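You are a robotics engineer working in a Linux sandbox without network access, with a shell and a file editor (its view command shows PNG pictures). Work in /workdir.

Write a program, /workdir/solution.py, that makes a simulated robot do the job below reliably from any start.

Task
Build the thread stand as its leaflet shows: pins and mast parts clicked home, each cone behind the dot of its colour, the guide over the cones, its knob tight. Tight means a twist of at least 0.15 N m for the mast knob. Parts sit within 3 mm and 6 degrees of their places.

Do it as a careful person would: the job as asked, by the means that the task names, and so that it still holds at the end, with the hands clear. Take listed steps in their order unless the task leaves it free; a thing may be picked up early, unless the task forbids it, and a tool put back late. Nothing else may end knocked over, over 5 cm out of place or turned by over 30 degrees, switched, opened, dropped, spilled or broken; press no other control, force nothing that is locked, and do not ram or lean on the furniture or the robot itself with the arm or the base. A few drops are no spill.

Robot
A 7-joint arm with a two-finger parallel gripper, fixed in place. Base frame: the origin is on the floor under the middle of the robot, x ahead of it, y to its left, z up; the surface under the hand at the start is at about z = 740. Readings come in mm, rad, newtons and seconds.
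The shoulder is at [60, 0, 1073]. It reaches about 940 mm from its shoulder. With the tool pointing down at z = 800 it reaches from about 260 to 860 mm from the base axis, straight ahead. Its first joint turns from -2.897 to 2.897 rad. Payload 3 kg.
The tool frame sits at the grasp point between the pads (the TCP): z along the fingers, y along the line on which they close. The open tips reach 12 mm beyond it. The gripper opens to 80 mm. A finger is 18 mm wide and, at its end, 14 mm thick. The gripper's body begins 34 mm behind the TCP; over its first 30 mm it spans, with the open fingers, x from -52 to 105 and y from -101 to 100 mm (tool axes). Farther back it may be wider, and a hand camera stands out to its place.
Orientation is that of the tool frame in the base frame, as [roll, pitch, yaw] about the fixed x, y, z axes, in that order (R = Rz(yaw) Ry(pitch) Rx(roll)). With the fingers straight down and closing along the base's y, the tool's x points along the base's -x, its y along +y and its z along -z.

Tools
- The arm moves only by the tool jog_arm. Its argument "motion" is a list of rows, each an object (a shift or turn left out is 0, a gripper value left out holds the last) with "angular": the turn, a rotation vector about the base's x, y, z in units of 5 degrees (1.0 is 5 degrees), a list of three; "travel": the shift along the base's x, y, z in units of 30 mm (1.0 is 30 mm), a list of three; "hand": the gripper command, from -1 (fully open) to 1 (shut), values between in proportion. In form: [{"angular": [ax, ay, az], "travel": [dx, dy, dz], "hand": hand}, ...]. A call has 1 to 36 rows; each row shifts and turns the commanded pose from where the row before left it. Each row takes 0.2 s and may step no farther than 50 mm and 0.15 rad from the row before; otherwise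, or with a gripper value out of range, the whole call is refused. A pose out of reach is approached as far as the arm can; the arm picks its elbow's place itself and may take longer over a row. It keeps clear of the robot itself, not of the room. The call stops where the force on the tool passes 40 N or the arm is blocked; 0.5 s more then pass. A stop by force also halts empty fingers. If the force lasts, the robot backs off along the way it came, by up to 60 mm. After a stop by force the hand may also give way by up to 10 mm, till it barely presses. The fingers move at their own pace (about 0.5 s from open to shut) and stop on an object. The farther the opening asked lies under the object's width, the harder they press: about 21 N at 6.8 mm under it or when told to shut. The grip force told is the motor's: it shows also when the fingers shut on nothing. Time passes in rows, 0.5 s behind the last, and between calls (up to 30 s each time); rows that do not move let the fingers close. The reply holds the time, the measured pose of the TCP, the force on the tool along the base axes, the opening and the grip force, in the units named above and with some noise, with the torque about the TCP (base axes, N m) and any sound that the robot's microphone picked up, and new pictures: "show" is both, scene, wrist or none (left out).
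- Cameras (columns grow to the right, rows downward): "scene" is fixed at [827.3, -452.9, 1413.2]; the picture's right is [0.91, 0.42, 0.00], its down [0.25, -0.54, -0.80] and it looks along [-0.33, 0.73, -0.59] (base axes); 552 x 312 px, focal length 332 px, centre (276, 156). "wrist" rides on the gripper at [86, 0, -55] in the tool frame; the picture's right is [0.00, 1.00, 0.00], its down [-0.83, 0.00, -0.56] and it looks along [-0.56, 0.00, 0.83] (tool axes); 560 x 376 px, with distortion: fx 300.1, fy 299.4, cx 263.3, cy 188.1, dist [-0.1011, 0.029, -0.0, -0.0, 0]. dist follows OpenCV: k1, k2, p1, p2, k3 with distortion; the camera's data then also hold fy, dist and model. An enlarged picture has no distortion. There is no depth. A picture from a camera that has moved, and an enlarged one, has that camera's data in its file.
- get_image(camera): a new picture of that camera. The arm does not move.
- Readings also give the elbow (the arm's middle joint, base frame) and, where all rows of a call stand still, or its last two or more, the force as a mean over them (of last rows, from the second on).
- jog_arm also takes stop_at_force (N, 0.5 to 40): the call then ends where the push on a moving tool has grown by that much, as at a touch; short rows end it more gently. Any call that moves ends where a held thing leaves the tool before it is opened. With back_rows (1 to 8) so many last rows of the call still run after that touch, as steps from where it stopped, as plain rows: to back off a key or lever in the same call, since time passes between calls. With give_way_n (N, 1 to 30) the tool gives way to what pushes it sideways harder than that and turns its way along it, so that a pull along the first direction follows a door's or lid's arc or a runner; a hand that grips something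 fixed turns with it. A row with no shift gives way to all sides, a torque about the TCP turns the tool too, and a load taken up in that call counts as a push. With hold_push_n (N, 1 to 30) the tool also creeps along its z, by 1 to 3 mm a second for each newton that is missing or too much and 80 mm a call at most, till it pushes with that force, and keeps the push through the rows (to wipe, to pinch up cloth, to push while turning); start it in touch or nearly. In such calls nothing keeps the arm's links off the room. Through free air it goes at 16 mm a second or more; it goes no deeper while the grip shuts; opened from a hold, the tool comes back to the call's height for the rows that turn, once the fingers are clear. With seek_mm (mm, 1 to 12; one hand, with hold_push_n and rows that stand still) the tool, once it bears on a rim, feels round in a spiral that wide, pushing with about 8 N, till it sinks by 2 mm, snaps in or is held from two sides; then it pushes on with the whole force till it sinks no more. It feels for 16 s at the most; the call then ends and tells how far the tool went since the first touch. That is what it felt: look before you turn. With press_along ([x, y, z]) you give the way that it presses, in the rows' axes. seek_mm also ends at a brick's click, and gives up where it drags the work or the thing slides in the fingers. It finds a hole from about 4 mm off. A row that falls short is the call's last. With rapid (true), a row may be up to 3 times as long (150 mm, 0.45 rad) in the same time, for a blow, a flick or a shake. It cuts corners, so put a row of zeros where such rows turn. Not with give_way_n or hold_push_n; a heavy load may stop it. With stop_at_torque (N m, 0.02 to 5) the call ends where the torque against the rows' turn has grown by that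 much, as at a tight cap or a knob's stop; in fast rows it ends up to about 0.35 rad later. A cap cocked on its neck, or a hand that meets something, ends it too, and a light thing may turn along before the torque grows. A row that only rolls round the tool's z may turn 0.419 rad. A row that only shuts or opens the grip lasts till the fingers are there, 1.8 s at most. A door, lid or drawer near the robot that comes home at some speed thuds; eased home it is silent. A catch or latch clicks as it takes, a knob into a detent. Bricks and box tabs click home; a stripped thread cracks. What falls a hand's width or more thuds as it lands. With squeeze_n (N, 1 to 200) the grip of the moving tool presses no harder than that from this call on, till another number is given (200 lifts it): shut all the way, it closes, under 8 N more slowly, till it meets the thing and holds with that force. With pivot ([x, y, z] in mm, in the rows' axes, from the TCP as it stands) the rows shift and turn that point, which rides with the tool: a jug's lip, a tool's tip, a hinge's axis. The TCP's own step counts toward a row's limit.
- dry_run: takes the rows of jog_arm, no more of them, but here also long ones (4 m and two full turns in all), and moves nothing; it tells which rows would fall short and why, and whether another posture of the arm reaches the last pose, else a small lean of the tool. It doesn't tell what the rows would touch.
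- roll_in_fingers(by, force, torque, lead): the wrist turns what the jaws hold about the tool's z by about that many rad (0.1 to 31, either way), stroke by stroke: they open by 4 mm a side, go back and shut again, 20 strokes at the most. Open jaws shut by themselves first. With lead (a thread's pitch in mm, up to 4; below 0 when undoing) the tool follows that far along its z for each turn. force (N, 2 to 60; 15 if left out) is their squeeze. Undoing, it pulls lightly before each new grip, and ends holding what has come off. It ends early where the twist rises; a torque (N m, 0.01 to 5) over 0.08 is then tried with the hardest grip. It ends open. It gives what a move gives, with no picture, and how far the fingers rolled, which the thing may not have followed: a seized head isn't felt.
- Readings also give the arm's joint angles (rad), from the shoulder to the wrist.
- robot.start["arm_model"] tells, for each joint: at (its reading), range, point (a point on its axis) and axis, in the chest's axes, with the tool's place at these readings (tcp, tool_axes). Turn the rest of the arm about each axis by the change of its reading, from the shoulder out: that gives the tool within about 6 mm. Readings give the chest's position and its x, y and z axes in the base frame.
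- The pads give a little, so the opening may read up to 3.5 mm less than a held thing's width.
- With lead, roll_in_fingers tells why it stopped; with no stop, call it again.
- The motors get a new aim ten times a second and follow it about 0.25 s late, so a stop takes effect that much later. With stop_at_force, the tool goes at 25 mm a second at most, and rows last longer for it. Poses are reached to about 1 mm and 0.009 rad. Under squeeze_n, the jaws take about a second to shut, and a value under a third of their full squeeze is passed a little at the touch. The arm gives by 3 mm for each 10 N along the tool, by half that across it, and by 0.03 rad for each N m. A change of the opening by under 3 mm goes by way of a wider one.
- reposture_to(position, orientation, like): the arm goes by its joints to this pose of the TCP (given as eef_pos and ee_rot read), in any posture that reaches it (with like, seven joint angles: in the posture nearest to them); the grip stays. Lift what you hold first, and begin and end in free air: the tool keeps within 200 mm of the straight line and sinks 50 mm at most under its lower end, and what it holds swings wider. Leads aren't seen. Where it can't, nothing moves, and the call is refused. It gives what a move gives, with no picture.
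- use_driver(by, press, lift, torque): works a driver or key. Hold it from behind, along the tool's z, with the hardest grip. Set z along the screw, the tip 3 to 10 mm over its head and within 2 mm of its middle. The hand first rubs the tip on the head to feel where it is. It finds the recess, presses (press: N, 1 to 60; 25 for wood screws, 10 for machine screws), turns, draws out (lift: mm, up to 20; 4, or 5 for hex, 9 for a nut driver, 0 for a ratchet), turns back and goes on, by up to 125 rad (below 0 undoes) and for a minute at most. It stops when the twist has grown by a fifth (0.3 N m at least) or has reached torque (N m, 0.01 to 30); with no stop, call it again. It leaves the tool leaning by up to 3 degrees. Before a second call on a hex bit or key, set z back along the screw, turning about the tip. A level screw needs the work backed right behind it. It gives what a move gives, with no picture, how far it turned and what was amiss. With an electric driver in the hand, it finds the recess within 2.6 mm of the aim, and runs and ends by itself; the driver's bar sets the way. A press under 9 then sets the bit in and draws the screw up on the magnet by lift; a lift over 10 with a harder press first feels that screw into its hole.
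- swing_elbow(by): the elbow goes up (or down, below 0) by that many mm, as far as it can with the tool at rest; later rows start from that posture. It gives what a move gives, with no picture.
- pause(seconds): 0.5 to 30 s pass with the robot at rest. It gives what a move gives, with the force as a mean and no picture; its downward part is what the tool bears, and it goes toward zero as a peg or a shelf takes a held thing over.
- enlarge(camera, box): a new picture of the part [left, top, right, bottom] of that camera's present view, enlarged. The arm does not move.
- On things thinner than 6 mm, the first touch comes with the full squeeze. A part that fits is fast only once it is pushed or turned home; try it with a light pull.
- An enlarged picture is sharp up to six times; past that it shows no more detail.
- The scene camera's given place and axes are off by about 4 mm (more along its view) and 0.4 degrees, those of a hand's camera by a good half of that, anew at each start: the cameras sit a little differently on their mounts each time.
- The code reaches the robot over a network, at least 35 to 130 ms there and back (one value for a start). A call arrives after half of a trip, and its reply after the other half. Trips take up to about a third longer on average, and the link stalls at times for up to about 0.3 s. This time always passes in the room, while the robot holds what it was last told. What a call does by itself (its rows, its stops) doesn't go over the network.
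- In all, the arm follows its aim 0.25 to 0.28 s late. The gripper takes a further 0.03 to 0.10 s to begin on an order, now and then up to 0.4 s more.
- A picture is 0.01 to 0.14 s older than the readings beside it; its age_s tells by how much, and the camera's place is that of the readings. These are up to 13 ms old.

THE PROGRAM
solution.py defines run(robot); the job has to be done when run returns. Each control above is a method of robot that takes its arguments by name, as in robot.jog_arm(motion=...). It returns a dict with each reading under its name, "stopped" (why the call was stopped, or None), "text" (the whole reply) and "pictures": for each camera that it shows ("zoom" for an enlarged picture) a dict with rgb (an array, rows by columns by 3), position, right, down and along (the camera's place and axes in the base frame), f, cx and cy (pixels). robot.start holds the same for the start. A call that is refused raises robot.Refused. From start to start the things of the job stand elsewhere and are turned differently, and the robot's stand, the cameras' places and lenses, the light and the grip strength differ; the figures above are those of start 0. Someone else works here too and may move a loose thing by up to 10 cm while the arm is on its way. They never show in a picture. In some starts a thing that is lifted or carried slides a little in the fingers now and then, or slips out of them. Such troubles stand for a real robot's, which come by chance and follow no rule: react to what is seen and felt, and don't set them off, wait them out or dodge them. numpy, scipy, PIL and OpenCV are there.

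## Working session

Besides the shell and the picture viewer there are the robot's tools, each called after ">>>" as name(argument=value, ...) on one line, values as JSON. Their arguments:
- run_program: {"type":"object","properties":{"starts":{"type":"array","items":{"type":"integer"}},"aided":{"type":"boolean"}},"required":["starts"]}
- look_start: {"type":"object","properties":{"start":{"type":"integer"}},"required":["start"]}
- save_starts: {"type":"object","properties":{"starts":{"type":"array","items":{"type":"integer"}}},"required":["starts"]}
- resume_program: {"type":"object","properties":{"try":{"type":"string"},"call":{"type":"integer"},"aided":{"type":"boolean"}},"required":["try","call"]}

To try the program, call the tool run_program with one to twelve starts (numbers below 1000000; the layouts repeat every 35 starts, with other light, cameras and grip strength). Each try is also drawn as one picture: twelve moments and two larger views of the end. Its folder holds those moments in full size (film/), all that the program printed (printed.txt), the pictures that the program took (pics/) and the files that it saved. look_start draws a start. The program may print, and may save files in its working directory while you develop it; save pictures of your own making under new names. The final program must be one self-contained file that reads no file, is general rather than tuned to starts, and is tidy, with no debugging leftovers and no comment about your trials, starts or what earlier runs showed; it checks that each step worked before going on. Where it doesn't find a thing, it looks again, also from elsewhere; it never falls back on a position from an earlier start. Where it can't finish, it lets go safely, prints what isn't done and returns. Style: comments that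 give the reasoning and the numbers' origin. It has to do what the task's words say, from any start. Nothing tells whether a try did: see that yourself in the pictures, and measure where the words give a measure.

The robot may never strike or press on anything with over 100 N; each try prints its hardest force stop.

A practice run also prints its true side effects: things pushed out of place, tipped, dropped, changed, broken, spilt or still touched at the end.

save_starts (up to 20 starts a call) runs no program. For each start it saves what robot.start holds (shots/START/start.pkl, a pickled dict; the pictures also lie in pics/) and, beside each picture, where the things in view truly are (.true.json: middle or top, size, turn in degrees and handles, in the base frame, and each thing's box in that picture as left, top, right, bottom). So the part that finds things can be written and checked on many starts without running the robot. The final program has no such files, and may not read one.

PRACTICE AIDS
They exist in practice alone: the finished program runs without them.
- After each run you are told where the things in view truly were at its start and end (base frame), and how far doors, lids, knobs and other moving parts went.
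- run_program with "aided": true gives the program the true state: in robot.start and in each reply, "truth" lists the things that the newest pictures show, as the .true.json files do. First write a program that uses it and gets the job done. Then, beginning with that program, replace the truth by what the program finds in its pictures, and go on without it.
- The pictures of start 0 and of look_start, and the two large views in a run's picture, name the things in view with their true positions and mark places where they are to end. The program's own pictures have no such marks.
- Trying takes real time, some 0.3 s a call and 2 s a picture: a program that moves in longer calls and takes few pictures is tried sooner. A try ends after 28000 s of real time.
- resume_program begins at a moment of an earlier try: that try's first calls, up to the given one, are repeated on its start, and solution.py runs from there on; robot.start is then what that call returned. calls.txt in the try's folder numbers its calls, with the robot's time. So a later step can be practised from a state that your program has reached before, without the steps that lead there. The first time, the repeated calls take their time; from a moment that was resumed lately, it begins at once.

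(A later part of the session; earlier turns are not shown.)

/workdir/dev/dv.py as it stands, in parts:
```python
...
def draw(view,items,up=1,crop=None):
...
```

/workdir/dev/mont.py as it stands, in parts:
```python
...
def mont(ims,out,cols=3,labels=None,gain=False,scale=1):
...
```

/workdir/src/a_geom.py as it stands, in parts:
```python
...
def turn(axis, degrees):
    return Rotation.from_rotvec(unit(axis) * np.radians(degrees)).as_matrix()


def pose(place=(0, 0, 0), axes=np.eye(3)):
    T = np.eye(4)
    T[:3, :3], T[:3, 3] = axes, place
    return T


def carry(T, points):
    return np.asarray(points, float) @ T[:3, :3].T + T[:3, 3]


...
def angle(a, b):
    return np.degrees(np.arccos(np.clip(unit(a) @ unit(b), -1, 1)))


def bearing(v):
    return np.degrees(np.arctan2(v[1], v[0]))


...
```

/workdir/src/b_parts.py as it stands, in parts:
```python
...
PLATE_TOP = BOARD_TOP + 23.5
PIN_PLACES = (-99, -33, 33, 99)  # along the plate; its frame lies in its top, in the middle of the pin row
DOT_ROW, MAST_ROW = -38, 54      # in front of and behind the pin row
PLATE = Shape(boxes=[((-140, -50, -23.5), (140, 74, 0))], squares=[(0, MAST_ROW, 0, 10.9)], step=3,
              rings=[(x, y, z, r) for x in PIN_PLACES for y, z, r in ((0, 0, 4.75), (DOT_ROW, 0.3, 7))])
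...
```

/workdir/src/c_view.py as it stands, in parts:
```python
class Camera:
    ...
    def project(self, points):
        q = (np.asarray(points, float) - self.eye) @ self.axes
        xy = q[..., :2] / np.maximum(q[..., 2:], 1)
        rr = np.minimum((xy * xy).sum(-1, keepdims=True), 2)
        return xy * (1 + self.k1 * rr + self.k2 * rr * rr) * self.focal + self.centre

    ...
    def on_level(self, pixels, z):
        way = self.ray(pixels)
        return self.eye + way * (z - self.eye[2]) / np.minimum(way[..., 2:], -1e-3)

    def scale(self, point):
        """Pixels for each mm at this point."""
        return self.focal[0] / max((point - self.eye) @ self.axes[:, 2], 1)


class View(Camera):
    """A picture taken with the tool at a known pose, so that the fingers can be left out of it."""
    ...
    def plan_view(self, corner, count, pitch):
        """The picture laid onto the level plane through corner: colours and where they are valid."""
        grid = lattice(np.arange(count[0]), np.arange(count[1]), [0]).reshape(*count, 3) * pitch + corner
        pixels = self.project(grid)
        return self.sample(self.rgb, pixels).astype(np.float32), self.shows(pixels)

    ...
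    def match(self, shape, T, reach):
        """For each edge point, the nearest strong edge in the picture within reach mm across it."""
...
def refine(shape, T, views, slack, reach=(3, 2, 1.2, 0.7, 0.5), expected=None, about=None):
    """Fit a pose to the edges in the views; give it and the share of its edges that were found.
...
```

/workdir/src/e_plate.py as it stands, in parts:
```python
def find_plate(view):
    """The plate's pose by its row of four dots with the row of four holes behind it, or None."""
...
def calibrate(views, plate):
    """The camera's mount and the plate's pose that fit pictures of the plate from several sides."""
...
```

```bash
cd /workdir; cat src/c_view.py src/e_plate.py
```

```text
class Camera:
    """A picture's camera. mount: the correction of its place, its turn and its focal length."""

    def __init__(self, picture, mount):
        self.picture = picture
        self.size = np.array(picture["rgb"].shape[1::-1])
        # The given centre counts from a pixel's corner, OpenCV from its middle.
        self.centre = np.array([picture["cx"], picture["cy"]]) - 0.5
        self.k1, self.k2 = picture.get("dist", (0, 0))[:2]
        u, _, v = np.linalg.svd(np.array([picture["right"], picture["down"], picture["along"]], float).T)
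        self.given_axes = u @ v
        self.remount(mount)

    def remount(self, mount):
        self.eye = np.array(self.picture["position"]) + self.given_axes @ mount[:3]
        self.axes = self.given_axes @ Rotation.from_rotvec(mount[3:6]).as_matrix()
        self.focal = np.array([self.picture["f"], self.picture.get("fy", self.picture["f"])]) * (1 + mount[6])

    def project(self, points):
        q = (np.asarray(points, float) - self.eye) @ self.axes
        xy = q[..., :2] / np.maximum(q[..., 2:], 1)
        rr = np.minimum((xy * xy).sum(-1, keepdims=True), 2)
        return xy * (1 + self.k1 * rr + self.k2 * rr * rr) * self.focal + self.centre

    def ray(self, pixels):
        xy = bent = (np.asarray(pixels, float) - self.centre) / self.focal
        for _ in range(8):
            rr = (xy * xy).sum(-1, keepdims=True)
            xy = bent / (1 + self.k1 * rr + self.k2 * rr * rr)
        return np.concatenate([xy, np.ones_like(xy[..., :1])], -1) @ self.axes.T

    def on_level(self, pixels, z):
        way = self.ray(pixels)
        return self.eye + way * (z - self.eye[2]) / np.minimum(way[..., 2:], -1e-3)

    def scale(self, point):
        """Pixels for each mm at this point."""
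        return self.focal[0] / max((point - self.eye) @ self.axes[:, 2], 1)


class View(Camera):
    """A picture taken with the tool at a known pose, so that the fingers can be left out of it."""

    def __init__(self, picture, mount, tool=None, opening=80.0):
        super().__init__(picture, mount)
        self.rgb = np.asarray(picture["rgb"])
        # Logarithms make edges the same in light and shade; the offset keeps grain down.
        self.log = np.log(self.rgb + np.float32(4 + 0.2 * self.rgb.mean()))
        self.clear = np.ones(self.rgb.shape[:2], np.uint8)
        if tool is not None:
            for low, high in finger_boxes(opening):
                corners = carry(tool, lattice(*zip(np.subtract(low, 0.8), np.add(high, 0.8))))
                cv2.fillConvexPoly(self.clear, cv2.convexHull(self.project(corners).astype(np.int32)), 0)
        self._fields = {}

    def plan_view(self, corner, count, pitch):
        """The picture laid onto the level plane through corner: colours and where they are valid."""
        grid = lattice(np.arange(count[0]), np.arange(count[1]), [0]).reshape(*count, 3) * pitch + corner
        pixels = self.project(grid)
        return self.sample(self.rgb, pixels).astype(np.float32), self.shows(pixels)

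    @staticmethod
    def sample(image, pixels):
        flat = np.asarray(pixels, np.float32).reshape(-1, 2)
        count = len(flat)
        # remap takes maps of under 32767 a side only.
        grid = np.concatenate([flat, np.zeros((-count % 1024 + 1024 * (count == 0), 2), np.float32)])
        values = cv2.remap(image, grid.reshape(-1, 1024, 2), None, cv2.INTER_LINEAR)
        return values.reshape((-1,) + image.shape[2:])[:count].reshape(np.shape(pixels)[:-1] + image.shape[2:])

    def shows(self, pixels):
        return self.sample(self.clear, pixels) > 0

    def contrast(self, blur):
        """Brightness and two hue channels; hue counts double, since shadows leave it alone."""
        if ("contrast", blur) not in self._fields:
            r, g, b = cv2.split(cv2.GaussianBlur(self.log, (0, 0), blur))
            self._fields["contrast", blur] = cv2.merge([(r + g + b) / 3, 1.4 * (r - b), 0.8 * (2 * g - r - b)])
        return self._fields["contrast", blur]

    def edge_field(self, blur):
        """Edge strength (0 to 1) times the edge's doubled direction, smeared by blur pixels."""
        blur = max(0.7, round(blur * 2) / 2)
        if ("edges", blur) not in self._fields:
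            fine = max(0.7, blur / 2)
            gx, gy = (cv2.Sobel(self.contrast(fine), cv2.CV_32F, *d, scale=fine * 2.5 / 8) for d in ((1, 0), (0, 1)))
            field = np.dstack([(gx * gx - gy * gy).sum(2), 2 * (gx * gy).sum(2)])
            field /= np.linalg.norm(field, axis=2, keepdims=True) + 0.1 ** 2
            self._fields["edges", blur] = cv2.GaussianBlur(field * self.clear[..., None], (0, 0), blur * 0.8)
        return self._fields["edges", blur]

    def outline(self, shape, T):
        """The shape's visible edge points, their pixels and the edges' normals in the picture."""
        points, ways = shape.edges(carry(np.linalg.inv(T), self.eye))
        pixels = self.project(carry(T, points))
        along = self.project(carry(T, points + 0.2 * ways)) - pixels
        keep = np.linalg.norm(along, axis=1) > 0.03 * self.scale(carry(T, shape.middle))
        return points[keep], pixels[keep], unit(along[keep])[:, ::-1] * (1, -1)

    def match(self, shape, T, reach):
        """For each edge point, the nearest strong edge in the picture within reach mm across it."""
        points, pixels, normals = self.outline(shape, T)
        keep = self.shows(pixels)
        points, pixels, normals = points[keep], pixels[keep], normals[keep]
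        scale = self.scale(carry(T, shape.middle))
        blur = 0.7 if scale < 4 else 1.2
        span = max(reach * scale, 2.0)
        offsets = np.arange(-np.ceil(span * 2) - 2, np.ceil(span * 2) + 3) / 2
        line = pixels[:, None] + offsets[:, None] * normals[:, None]
        beside = normals[:, None, ::-1] * (1, -1) * max(1.0, 0.4 * scale)
        values = sum(self.sample(self.contrast(blur), line + k * beside) for k in (-1, 0, 1)) / 3
        rise = np.linalg.norm(values[:, 2:] - values[:, :-2], axis=2) * 2.5 * blur * self.shows(line[:, 1:-1])
        left, mid, right = rise[:, :-2], rise[:, 1:-1], rise[:, 2:]
        worth = np.where((mid >= left) & (mid > right), np.sqrt(mid) * np.exp(-(offsets[2:-2] / span) ** 2), 0)
        at = np.arange(len(points)), worth.argmax(1)
        between = (left - right)[at] / np.minimum(2 * (left - 2 * mid + right)[at], -1e-6)
        found = pixels + (offsets[2:-2][at[1]] + np.clip(between, -0.5, 0.5) / 2)[:, None] * normals
        strength = np.where(worth[at] > 0, mid[at] ** 2 / (mid[at] ** 2 + 0.05 ** 2), 0)
        return points, found, normals, strength


def nudged(T, change, about):
    """The pose shifted by change[:3] and turned by change[3:] about the part's point `about`."""
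    R = Rotation.from_rotvec(change[3:]).as_matrix()
    pivot = carry(T, about)
    return pose(pivot + change[:3] + R @ (T[:3, 3] - pivot), R @ T[:3, :3])


def refine(shape, T, views, slack, reach=(3, 2, 1.2, 0.7, 0.5), expected=None, about=None):
    """Fit a pose to the edges in the views; give it and the share of its edges that were found.

    slack: how far the pose may plausibly be from the expected one, in mm along and degrees about
    the base axes. It decides only what the pictures leave open, such as the range of a thin pin.
    """
    about = shape.middle if about is None else about
    expected = T if expected is None else expected
    slack = np.r_[slack[:3], np.radians(slack[3:])]
    quality = 0.0
    for span in reach:
        matches = [(view, *view.match(shape, T, span)) for view in views]
        matches = [m for m in matches if len(m[1]) > 5]
        if not matches:
            return T, 0.0
        scales = np.concatenate([np.full(len(m[1]), m[0].scale(carry(T, shape.middle))) for m in matches])
        strength = np.concatenate([m[4] for m in matches])

        def misfit(U):
            return np.concatenate([((view.project(carry(U, points)) - found) * normals).sum(1)
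                                   for view, points, found, normals, _ in matches]) / scales

        tolerance = np.maximum(0.4 * span, 0.5 / scales)
        for _ in range(3):
            error = misfit(T)
            slope = np.stack([(misfit(nudged(T, 1e-3 * e, about)) - error) / 1e-3 for e in np.eye(6)], 1)
            # All the edges together count as one measurement good to 0.03 mm.
            weight = strength / (1 + (error / tolerance) ** 2) ** 2 / len(error) / 0.03 ** 2
            off = np.r_[carry(T, about) - carry(expected, about),
                        Rotation.from_matrix(T[:3, :3] @ expected[:3, :3].T).as_rotvec()]
            normal = slope.T @ (weight[:, None] * slope) + np.diag(slack ** -2.0)
            T = nudged(T, -np.linalg.solve(normal, slope.T @ (weight * error) + off / slack ** 2), about)
        quality = np.mean(strength / (1 + (misfit(T) / np.maximum(0.35, 0.6 / scales)) ** 4))
    return T, quality


def search(shape, poses, shifts, views, blur=1.5, keep=4):
    """The best few of all poses times all shifts, by how well their edges lie on the pictures'."""
    ranked = []
    for T in poses:
        total, count = np.zeros(len(shifts)), 0
        middle = carry(T, shape.middle)
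        for view in views:
            _, pixels, normals = view.outline(shape, T)
            pixels, normals = pixels[::len(pixels) // 90 + 1], normals[::len(pixels) // 90 + 1]
            origin, moved = view.project(middle), view.project(middle + shifts)
            depth = (middle + shifts - view.eye) @ view.axes[:, 2]
            grown = ((middle - view.eye) @ view.axes[:, 2] / np.maximum(depth, 1))[:, None, None]
            field = view.sample(view.edge_field(blur * view.scale(middle)), moved[:, None] + (pixels - origin) * grown)
            doubled = np.c_[normals[:, 0] ** 2 - normals[:, 1] ** 2, 2 * normals[:, 0] * normals[:, 1]]
            total += np.einsum("spk,pk->s", field, doubled)
            count += len(pixels)
        best = total.argmax()
        ranked.append((total[best] / max(count, 1), shifted(T, shifts[best])))
    return [T for _, T in sorted(ranked, key=lambda item: -item[0])[:keep]]


def find_plate(view):
    """The plate's pose by its row of four dots with the row of four holes behind it, or None."""
    middle = view.on_level(view.size / 2, PLATE_TOP)
    corner = middle - (450, 450, 0)
    image, valid = view.plan_view(corner, (900, 900), 1.0)
    ground = cv2.medianBlur(image.astype(np.uint8), 31).astype(np.float32)
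    marks = (np.abs(np.log((image + 8) / (ground + 8))).max(2) > 0.22) & valid
    _, _, stats, centres = cv2.connectedComponentsWithStats(marks.astype(np.uint8))
    # Holes (71 mm2) and dots (154 mm2) are round spots; blur may widen or thin them.
    area, extent = stats[:, cv2.CC_STAT_AREA], stats[:, 2:4].max(1)
    spots = np.c_[centres[:, ::-1], 0 * area][(area > 25) & (area < 330) & (extent ** 2 < 2.4 * area)] + corner
    pattern = np.array([(x, y, 0) for y in (DOT_ROW, 0) for x in PIN_PLACES] + [(0, MAST_ROW, 0)], float)
    guesses = []
    for a, b in np.argwhere(np.abs(np.linalg.norm(spots[:, None] - spots, axis=2) - 198) < 6):
        axes = turn(Z, bearing(spots[b] - spots[a]))
        T = pose((spots[a] + spots[b]) / 2 - DOT_ROW * axes[:, 1], axes)
        hits = np.linalg.norm(carry(T, pattern)[:, None] - spots, axis=2).min(1) < 4
        if hits[:4].all() and hits.sum() >= 6:
            guesses.append(refine(PLATE, T, [view], (10, 10, 3, 0.1, 0.1, 5)))
    T, quality = max(guesses, key=lambda guess: guess[1], default=(None, 0))
    return T if quality > 0.55 else None


def calibrate(views, plate):
    """The camera's mount and the plate's pose that fit pictures of the plate from several sides."""
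    mount = np.zeros(7)
    # The task puts the camera about 2.5 mm and 0.25 degrees off; the lens is known to a few per mille.
    slack = np.r_[[3.0] * 3, [0.005] * 3, 0.002, [20.0] * 3, [0.003, 0.003, 0.2]]
    poses = [refine(PLATE, search(PLATE, [plate], lattice(*[np.arange(-10, 11.0)] * 2, [0]), [view])[0],
                    [view], (5, 5, 3, 1, 1, 2))[0] for view in views]
    for reach in (1.0, 1.0, 0.7, 0.5):
        matches = [(view, *view.match(PLATE, T, reach)) for view, T in zip(views, poses)]

        def misfit(change):
            T = nudged(plate, change[7:], np.zeros(3))
            errors = [(change + np.r_[mount, np.zeros(6)]) / slack * 0.2]
            for view, points, found, normals, strength in matches:
                view.remount(mount + change[:7])
                error = ((view.project(carry(T, points)) - found) * normals).sum(1) / view.scale(T[:3, 3])
                # The plate's rounded rim and its shadow are less exact than the dots and holes.
                marking = (np.abs(points[:, 0]) < 130) & (np.abs(points[:, 1] - 12) < 59)
                errors.append(error * np.sqrt(strength) * np.where(marking, 1, 0.3))
            return np.concatenate(errors)

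        change = least_squares(misfit, np.zeros(13), loss="soft_l1", f_scale=0.1, x_scale=slack).x
        misfit(change)
        mount, plate = mount + change[:7], nudged(plate, change[7:], np.zeros(3))
        poses = [plate] * len(views)
    return mount, plate
```

```bash
cd /workdir; cat src/d_arm.py dev/collect.py dev/dv.py dev/build.py dev/mont.py; ls runs
```

```text
class Trouble(Exception):
    """A step went wrong in a way that looking again may mend."""


SHOULDER = np.array([60.0, 0.0, 1073.0])
FINGERS_DOWN = np.diag([-1.0, 1.0, -1.0])


def tool_axes(heading, lean=0.0):
    """Fingers down and the camera looking along the heading; a lean above 0 tips the fingers that way."""
    return turn(Z, heading) @ turn(Y, -lean) @ FINGERS_DOWN


def wrist_roll(T):
    """How far the hand is turned from facing away from the shoulder; the last joint allows -119 to 209."""
    level = swing(T[:3, 2], -Z) @ T[:3, :3]
    return wrap(bearing(-level[:, 0]) - bearing(T[:3, 3] - SHOULDER) - 45) + 45


def wrist_point(T):
    """Where forearm and wrist meet: by the arm model 207 behind the TCP and 88 off the tool's axis."""
    behind = T[:3, 3] - 207 * T[:3, 2]
    outward = unit((behind - SHOULDER) * (1, 1, 0))
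    return behind - 88 * unit(outward - (outward @ T[:3, 2]) * T[:3, 2])


def reachable(T):
    """With room to spare: the arm is straight with its wrist 719 from the shoulder, and folded at 230."""
    return 250 < np.linalg.norm(wrist_point(T) - SHOULDER) < 704 and -108 < wrist_roll(T) < 201


def between(A, B, step):
    """Poses from A to B, a row apart. The hand rolls the way that its last joint allows."""
    headings = [wrist_roll(T) + bearing(T[:3, 3] - SHOULDER) for T in (A, B)]
    leans = [Rotation.from_matrix(swing(-Z, T[:3, 2])).as_rotvec() for T in (A, B)]
    turning = np.hypot(np.radians(headings[1] - headings[0]), np.linalg.norm(leans[1] - leans[0]))
    count = int(max(np.linalg.norm(B[:3, 3] - A[:3, 3]) / step, turning / min(0.125, step / 100))) + 1
    return [pose(A[:3, 3] + s * (B[:3, 3] - A[:3, 3]),
                 Rotation.from_rotvec(leans[0] + s * (leans[1] - leans[0])).as_matrix()
                 @ tool_axes(headings[0] + s * (headings[1] - headings[0])))
            for s in np.arange(1, count + 1) / count]


class Arm:
    """The robot's controls, in poses."""

    def __init__(self, robot):
        self.robot = robot
        self.mount = np.zeros(7)
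        self.note(robot.start)
        self.first = self.T, robot.start["pictures"]["wrist"]

    def note(self, reply):
        self.reply = reply
        self.T = pose(reply["eef_pos"], Rotation.from_euler("xyz", reply["ee_rot"]).as_matrix())
        self.opening = reply["grip_width"]
        return reply

    @property
    def place(self):
        return self.T[:3, 3]

    def jog(self, rows, **options):
        return self.note(self.robot.jog_arm(motion=rows, **options))

    def follow(self, poses, opening=None, step=45.0, **options):
        """Go through the poses; give why the arm stopped early, if it did."""
        rows, last = [], self.T
        for goal in poses:
            # The arm follows 0.25 s late: a still row keeps it from cutting the corner.
            rows += [{}] if rows else []
            for T in between(last, goal, step):
                spin = Rotation.from_matrix(T[:3, :3] @ last[:3, :3].T).as_rotvec(degrees=True)
                rows.append({"travel": list((T[:3, 3] - last[:3, 3]) / 30), "angular": list(spin / 5)})
                last = T
        if opening is not None:
            rows[0]["hand"] = 1 - opening / 40
        for first in range(0, len(rows), 36):
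            if self.jog(rows[first:first + 36], **options)["stopped"]:
                return self.reply["stopped"]
        return None

    def move(self, *poses, **options):
        stopped = self.follow(poses, **options)
        if stopped:
            raise Trouble(stopped)

    def settle(self, T, within=0.6, point=np.zeros(3)):
        """Correct until a point riding with the tool is level with its place; each move errs by about 1 mm."""
        for _ in range(5):
            off = carry(T, point) - carry(self.T, point)
            askew = Rotation.from_matrix(T[:3, :3] @ self.T[:3, :3].T).magnitude() > 0.012
            if np.linalg.norm(off[:2]) < within and abs(off[2]) < within + 0.7 and not askew:
                return
            if askew:
                self.move(T, step=20)
            else:
                self.move(shifted(self.T, off), step=20)

    def grip(self, opening):
        self.jog([{"hand": 1 - opening / 40}])

    def camera(self, T=None):
        """The hand camera as it is with the tool at T."""
        camera = Camera(self.first[1], self.mount)
        motion = (self.T if T is None else T) @ np.linalg.inv(self.first[0])
        camera.eye, camera.axes = carry(motion, camera.eye), motion[:3, :3] @ camera.axes
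        return camera

    def look(self, points=None):
        """A hand camera picture, enlarged (sharp up to six times) to just hold the points."""
        if points is None:
            picture = self.robot.get_image(camera="wrist")["pictures"]["wrist"]
        else:
            camera = self.camera()
            pixels = np.clip(camera.project(points), 0, camera.size)
            low, high = pixels.min(0), pixels.max(0)
            half = camera.size / 2 * np.clip(((high - low) / camera.size).max(), 1 / 6, 1)
            middle = np.clip((low + high) / 2, half, camera.size - half)
            box = np.r_[middle - half, middle + half]
            picture = self.robot.enlarge(camera="wrist", box=[float(v) for v in box])["pictures"]["zoom"]
        return View(picture, self.mount, self.T, self.opening)

    def facing(self, target, heading, dip, distance):
        """The tool pose at which the camera looks at the target along a heading, dip degrees down."""
        T = pose(axes=tool_axes(heading, 55.8 - dip))   # the camera dips 55.8 with the fingers straight down
        camera = self.camera(T)
        return shifted(T, target - distance * camera.axes[:, 2] - camera.eye)


def around(shape, T, margin):
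    """The corners of a part's box, with a margin."""
    return carry(T, lattice(*zip(shape.low - margin, shape.high + margin)))


import pickle
def run(robot):
    arm=Arm(robot); log=[]
    def look(tag,points=None):
        v=arm.look(points); log.append((tag,v.picture,arm.T,arm.opening)); return v
    sc=Camera(robot.start['pictures']['scene'],np.zeros(7))
    az=bearing(sc.on_level(sc.size/2,BENCH)-SHOULDER)
    plate=None
    for d in (0,-40,40):
        arm.move(arm.facing(SHOULDER*(1,1,0)+turn(Z,az+d)@X*600+Z*PLATE_TOP,az+d,72,400))
        plate=find_plate(look('first'))
        print(az,d,None if plate is None else (plate[:3,3].round(1),bearing(plate[:3,0])))
        if plate is not None: break
    if plate is not None:
        h=bearing(plate[:3,1]); views=[]
        for dh,dip,dist in ((0,88,250),(55,60,300),(0,48,330),(-55,60,300)):
            arm.move(arm.facing(carry(plate,[0,5,0]),h+dh,dip,dist)); views.append(look('cal',around(PLATE,plate,5)))
        arm.mount,plate=calibrate(views,plate)
        print('mount',(arm.mount*[1,1,1,57,57,57,100]).round(2),plate[:3,3].round(2),bearing(plate[:3,0]),angle(plate[:3,2],Z))
        for x,y in ((-300,-100),(-300,110),(0,110),(0,-100),(330,-100),(330,110)):
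            t=carry(plate,[x,y,-25])
            for dip in (75,68,60,52,45):
                T=arm.facing(t,h,dip,400)
                if reachable(T): break
            arm.move(T); look('survey')
        r=robot.dry_run(motion=[{'travel':[10,0,0]},{'travel':[-10,0,0]}]); print(r)
    pickle.dump(dict(log=log,mount=arm.mount,plate=plate,truth=robot.start.get('truth')),open('log.pkl','wb'))
import sys,pickle,glob,json,time; sys.path.insert(0,'/workdir/dev')
from mont import mont
for f in sorted(glob.glob('/workdir/src/[a-y]*.py')): exec(compile(open(f).read(),f,'exec'))
np.set_printoptions(precision=2,suppress=True,linewidth=170)
def uv(u,v,z): return np.array([(u+v)*.70711,(v-u)*.70711,z])
def touv(p): return np.round([(p[0]-p[1])*.70711,(p[0]+p[1])*.70711,p[2]],2)
def toolpose(r): return pose(r['eef_pos'],Rotation.from_euler('xyz',r['ee_rot']).as_matrix())
def draw(view,items,up=1,crop=None):
    im=np.clip(view.rgb*(235/max(1,np.percentile(view.rgb,99.7))),0,255).astype(np.uint8)
    im=cv2.resize(im,None,fx=up,fy=up,interpolation=cv2.INTER_CUBIC)
    for sh,T in items:
        _,px,_=view.outline(sh,T)
        for q,s in zip(px,view.shows(px)):
            if np.abs(q).max()<5000: cv2.circle(im,tuple(np.round(((q+.5)*up-.5)*16).astype(int)),14,(255,0,0) if s else (0,160,255),-1,cv2.LINE_AA,4)
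    return im
import glob,sys
src=''.join(open(f).read() for f in sorted(glob.glob('/workdir/src/[a-y]*.py')))
head=open('/workdir/src/0_head.txt').read() if glob.glob('/workdir/src/0_head.txt') else ''
for extra in sys.argv[1:]: src+='\n\n'+open(extra).read()
open('/workdir/solution.py','w').write(head+src.rstrip()+'\n')
import numpy as np, pickle, sys, cv2
from PIL import Image, ImageDraw
def mont(ims,out,cols=3,labels=None,gain=False,scale=1):
    ims=[np.asarray(i) for i in ims]
    if scale!=1: ims=[cv2.resize(i,None,fx=scale,fy=scale,interpolation=cv2.INTER_CUBIC if scale>1 else cv2.INTER_AREA) for i in ims]
    W=max(i.shape[1] for i in ims);H=max(i.shape[0] for i in ims)
    rows=(len(ims)+cols-1)//cols
    m=Image.new('RGB',(W*cols,H*rows)); d=ImageDraw.Draw(m)
    for j,im in enumerate(ims):
        if gain: im=np.clip(im*(240/max(1,np.percentile(im,99.7))),0,255).astype(np.uint8)
        m.paste(Image.fromarray(im),((j%cols)*W,(j//cols)*H))
        if labels: d.text(((j%cols)*W+3,(j//cols)*H+3),str(labels[j]),fill=(255,0,255))
    m.save(out)
002_start1
003_start1
004_start1
005_start1
006_start1
007_start1
008_start1
009_start1
010_start0
010_start10
010_start11
010_start15
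010_start16
010_start17
010_start2
010_start4
010_start5
010_start53
010_start7
010_start9
```

```bash
cd /workdir; cat > /tmp/a.py <<'E'
exec(open('/workdir/dev/dv.py').read())
ims=[];lab=[]
for s in (0,2,4,5,7,9,15,16,17):
    L=pickle.load(open(f'runs/010_start{s}/log.pkl','rb'))
    tag,pic,T,o=L['log'][0]
    ims.append(pic['rgb']);lab.append(s)
mont(ims,'pics/a.png',3,lab)
E
python3 /tmp/a.py
```

```text
(no output)
```

View /workdir/pics/a.png

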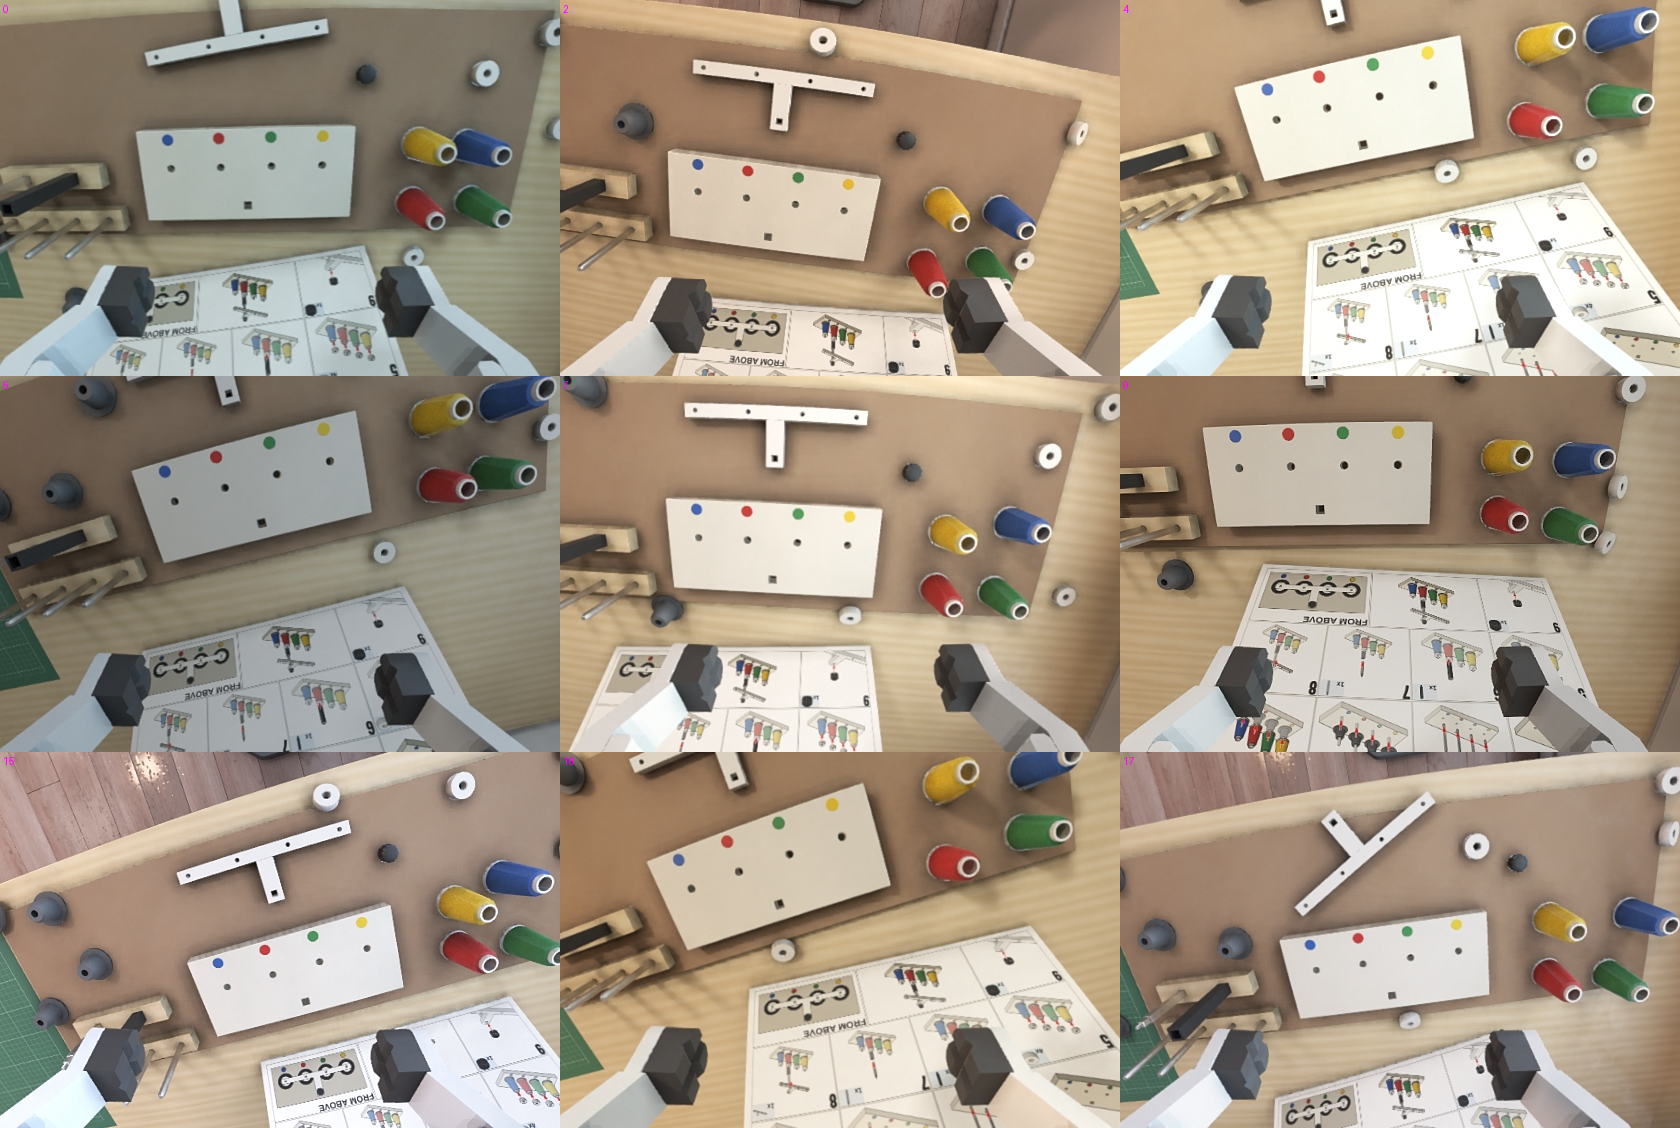

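```bash
cd /workdir; cat > /tmp/a.py <<'E'
exec(open('/workdir/dev/dv.py').read())
ims=[];lab=[]
for s in (0,2,4,5,7,9,15,16,17):
    L=pickle.load(open(f'runs/010_start{s}/log.pkl','rb'))
    tag,pic,T,o=L['log'][0]
    view=View(pic,np.zeros(7),T,o)
    middle = view.on_level(view.size / 2, PLATE_TOP)
    corner = middle - (450, 450, 0)
    image, valid = view.plan_view(corner, (900, 900), 1.0)
    ground = cv2.medianBlur(image.astype(np.uint8), 31).astype(np.float32)
    marks = (np.abs(np.log((image + 8) / (ground + 8))).max(2) > 0.22) & valid
    _, _, stats, centres = cv2.connectedComponentsWithStats(marks.astype(np.uint8))
    area, extent = stats[:, cv2.CC_STAT_AREA], stats[:, 2:4].max(1)
    spots = np.c_[centres[:, ::-1], 0 * area][(area > 25) & (area < 330) & (extent ** 2 < 2.4 * area)] + corner
    pattern = np.array([(x, y, 0) for y in (DOT_ROW, 0) for x in PIN_PLACES] + [(0, MAST_ROW, 0)], float)
    out=[]
    for a, b in np.argwhere(np.abs(np.linalg.norm(spots[:, None] - spots, axis=2) - 198) < 6):
        axes = turn(Z, bearing(spots[b] - spots[a]))
        T = pose((spots[a] + spots[b]) / 2 - DOT_ROW * axes[:, 1], axes)
        hits = np.linalg.norm(carry(T, pattern)[:, None] - spots, axis=2).min(1) < 4
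        if hits.sum()>=5: out.append((hits.astype(int), refine(PLATE, T, [view], (10, 10, 3, 0.1, 0.1, 5))[1]))
    print(s,len(spots),out)
    im=image.astype(np.uint8).copy(); im[marks]=(255,0,255)
    ims.append(im[200:700,200:700])
mont(ims,'pics/a.png',3,lab)
E
python3 /tmp/a.py
```

```text
0 33 [(array([1, 1, 1, 1, 1, 1, 1, 1, 1]), np.float64(0.7078555322974869)), (array([1, 1, 1, 1, 1, 1, 1, 1, 0]), np.float64(0.17639931660831035))]
2 24 [(array([1, 1, 1, 1, 0, 1, 0, 1, 0]), np.float64(0.18718414852773474))]
4 31 []
5 28 []
7 27 [(array([1, 0, 1, 1, 1, 1, 1, 1, 1]), np.float64(0.6506572800423652)), (array([1, 1, 1, 1, 1, 1, 0, 1, 0]), np.float64(0.18328182000115556))]
9 21 []
15 28 [(array([1, 1, 1, 1, 0, 1, 0, 0, 0]), np.float64(0.18288783471190515))]
16 37 [(array([1, 1, 1, 1, 0, 0, 0, 1, 0]), np.float64(0.07026379984204706))]
17 27 [(array([1, 0, 0, 1, 1, 1, 1, 1, 1]), np.float64(0.8721460214336096)), (array([1, 1, 1, 1, 1, 0, 0, 1, 0]), np.float64(0.16266607971133112))]
```

View /workdir/pics/a.png

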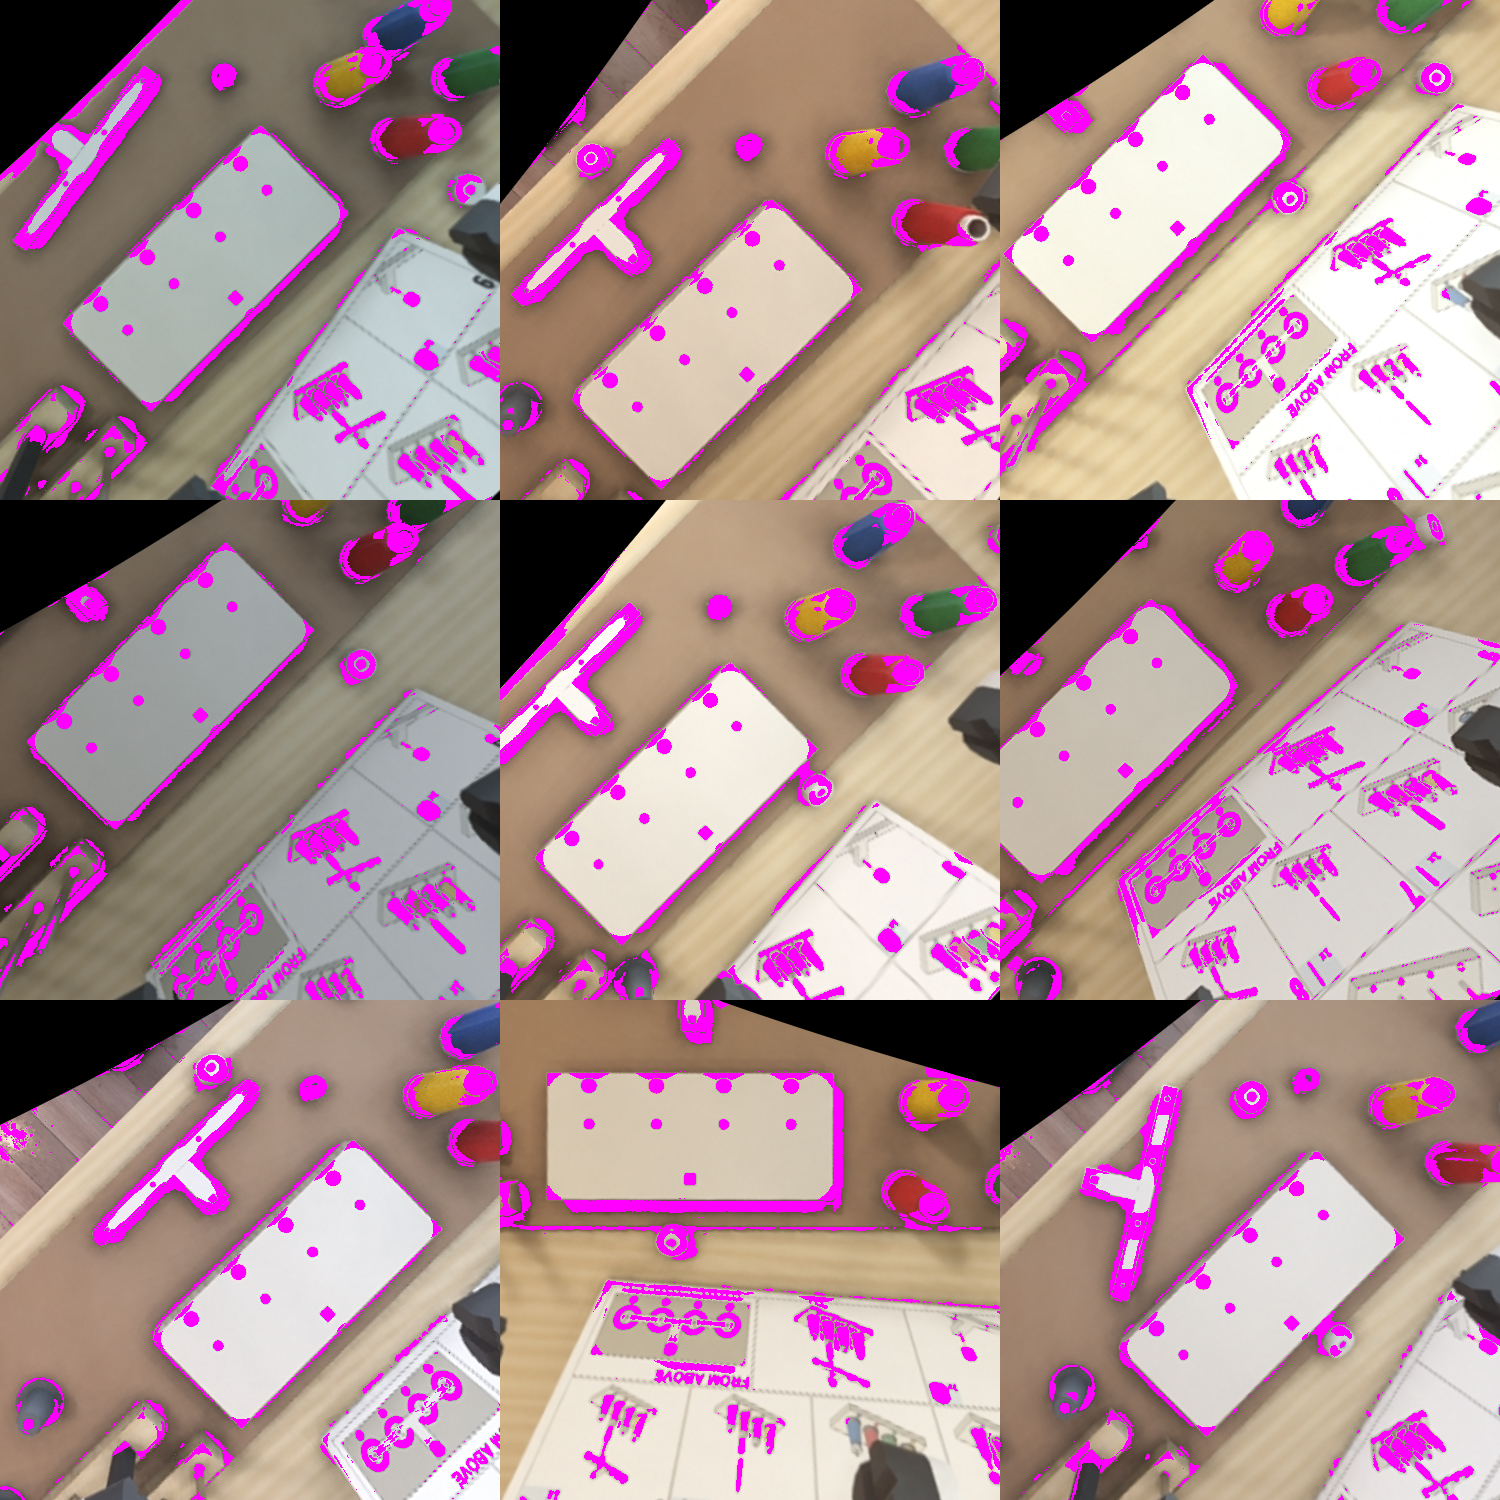

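```bash
cd /workdir; python3 - <<'E'
s=open('src/e_plate.py').read()
s=s.replace('''    ground = cv2.medianBlur(image.astype(np.uint8), 31).astype(np.float32)
    marks = (np.abs(np.log((image + 8) / (ground + 8))).max(2) > 0.22) & valid
''','''    # A closing a little wider than a dot paints dots and holes over with the plate's white.
    ground = cv2.morphologyEx(image, cv2.MORPH_CLOSE, cv2.getStructuringElement(cv2.MORPH_ELLIPSE, (21, 21)))
    marks = (((image + 8) / (ground + 8)).min(2) < 0.76) & valid
''')
s=s.replace("if hits[:4].all() and hits.sum() >= 6:","if hits.sum() >= 6:")
open('src/e_plate.py','w').write(s)
E
cat > /tmp/a.py <<'E'
exec(open('/workdir/dev/dv.py').read())
for s in (0,2,4,5,7,9,15,16,17,10,11,53):
    L=pickle.load(open(f'runs/010_start{s}/log.pkl','rb'))
    for tag,pic,T,o in L['log']:
      if tag=='first':
        view=View(pic,np.zeros(7),T,o); t=time.time()
        P=find_plate(view)
        print(s,None if P is None else (P[:3,3],round(bearing(P[:3,0]),2),round(refine(PLATE,P,[view],(10,10,3,.1,.1,5))[1],2)),round(time.time()-t,2))
E
python3 /tmp/a.py
```

```text
0 (array([486.35, 381.08, 771.94]), np.float64(-44.91), np.float64(0.71)) 0.32
2 (array([486.67, 450.93, 776.67]), np.float64(-45.08), np.float64(0.9)) 0.27
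2 None 0.18
2 None 0.19
4 (array([489.15, 238.11, 775.64]), np.float64(-44.94), np.float64(0.94)) 0.25
4 None 0.19
4 None 0.18
5 (array([490.02, 237.62, 775.27]), np.float64(-44.93), np.float64(0.92)) 0.26
5 None 0.18
5 None 0.19
7 (array([488.22, 383.51, 768.2 ]), np.float64(-45.01), np.float64(0.65)) 0.32
7 None 0.19
7 None 0.19
9 (array([455.45, 274.46, 770.93]), np.float64(-44.93), np.float64(0.95)) 0.26
9 None 0.19
9 None 0.19
15 (array([596.5 , 343.99, 775.44]), np.float64(-45.14), np.float64(0.87)) 0.26
15 None 0.18
15 None 0.19
16 (array([ 510.77, -223.88,  781.09]), np.float64(-90.12), np.float64(0.9)) 0.25
16 None 0.21
16 None 0.18
17 (array([563.71, 382.01, 771.88]), np.float64(-45.07), np.float64(0.87)) 0.26
17 None 0.18
17 None 0.18
10 (array([523.43, 487.22, 775.66]), np.float64(-44.91), np.float64(0.78)) 0.28
11 (array([665.07, -75.33, 778.9 ]), np.float64(-89.68), np.float64(0.63)) 0.26
53 (array([ 565.85, -127.25,  773.37]), np.float64(-89.81), np.float64(0.75)) 0.25
```

```bash
cd /workdir; cat > /tmp/a.py <<'E'
exec(open('/workdir/dev/dv.py').read())
ims=[]
for s in (0,10,11,53):
    L=pickle.load(open(f'runs/010_start{s}/log.pkl','rb'))
    P=find_plate(View(L['log'][0][1],np.zeros(7),*L['log'][0][2:]))
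    views=[View(p,np.zeros(7),T,o) for tag,p,T,o in L['log'] if tag=='cal']
    t=time.time();m,P=calibrate(views,P)
    print(s,m*[1,1,1,57,57,57,100],P[:3,3],bearing(P[:3,0]),angle(P[:3,2],Z),time.time()-t)
    for v in views:
        pts,found,n,st=v.match(PLATE,P,.7)
        e=((v.project(carry(P,pts))-found)*n).sum(1)/v.scale(P[:3,3])
        mk=(np.abs(pts[:, 0]) < 130) & (np.abs(pts[:, 1] - 12) < 59)
        Q,q=refine(PLATE,P,[v],(5,5,5,.01,.01,2))
        print('   ',v.picture['f'],v.picture['age_s'] if 'age_s' in v.picture else None,np.median(abs(e[mk])).round(3),np.median(abs(e[~mk])).round(3),Q[:3,3]-P[:3,3],round(q,2))
        if s in(10,11): ims.append(draw(v,[(PLATE,P)],1.4))
mont(ims,'pics/a.png',2)
E
python3 /tmp/a.py; cat runs/010_start11/printed.txt | head -20
```

```text
0 [ 0.09  1.19  0.32 -0.08 -0.27  0.09 -0.19] [488.3  380.14 772.41] -44.97260314215809 0.05385041623768989 0.37961745262145996
    463.8 0.053 0.178 0.117 [ 0.11 -0.01 -0.25] 0.91
    367.8 0.048 0.093 0.147 [ 0.04 -0.04  0.02] 0.82
    544.6 0.049 0.109 0.103 [-0.06 -0.1   0.17] 0.8
    368.9 0.041 0.122 0.145 [ 0.    0.06 -0.26] 0.87
10 [-0.07 -2.28  3.46 -0.22 -0.11 -0.4   0.08] [524.62 486.16 772.45] -44.470136831358026 0.06266609416818679 0.3936495780944824
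    493.1 0.015 0.177 0.082 [-0.06 -0.04 -0.1 ] 0.89
    373.3 0.036 0.133 0.104 [ 0.07 -0.07  0.16] 0.88
    545.3 0.021 0.176 0.178 [ 0.03 -0.02 -0.13] 0.76
    366.7 0.039 0.092 0.13 [ 0.15  0.01 -0.28] 0.94
11 [ 0.27 -1.87  0.76 -0.17 -0.45  0.11  1.14] [664.55 -77.67 773.81] -90.08185112485272 0.33660342527942066 0.43828606605529785
    463.9 0.123 0.13 0.145 [-0.1  -0.11 -0.24] 0.92
    366.5 0.114 0.299 0.501 [ 0.47 -0.19  0.14] 0.69
    545.8 0.127 0.19 0.402 [ 0.    0.23 -0.56] 0.74
    368.8 0.131 0.402 0.299 [-0.17 -0.03  0.76] 0.72
53 [-0.33 -1.79 -2.86 -0.22  0.05  0.13  0.43] [ 565.21 -126.64  772.87] -89.89115454137155 0.18871974628852387 0.3698303699493408
    461.9 0.041 0.089 0.095 [-0.07  0.06 -0.26] 0.92
    368.9 0.036 0.318 0.37 [ 0.09 -0.17  0.25] 0.67
    546.8 0.023 0.132 0.187 [-0.16  0.01 -0.05] 0.74
    368.6 0.042 0.383 0.284 [-0.05  0.15  0.49] 0.74
-0.15917982769888714 0 (array([665.2, -75.3, 778.8]), np.float64(-89.72769974050601))
mount [ 0.24 -1.91  0.72 -0.17 -0.44  0.1   1.15] [664.55 -77.68 773.82] -90.07247093930947 0.34526897246150057
{'stopped': None, 'text': 'would fall short: row 1, 2 (row 1: the arm is stretched; short by 238.0 mm and 0.0 rad; another posture of the arm reaches the last pose)', 'would fall short': 'row 1, 2 (row 1: the arm is stretched; short by 238.0 mm and 0.0 rad; another posture of the arm reaches the last pose)', 'pictures': {}}
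```

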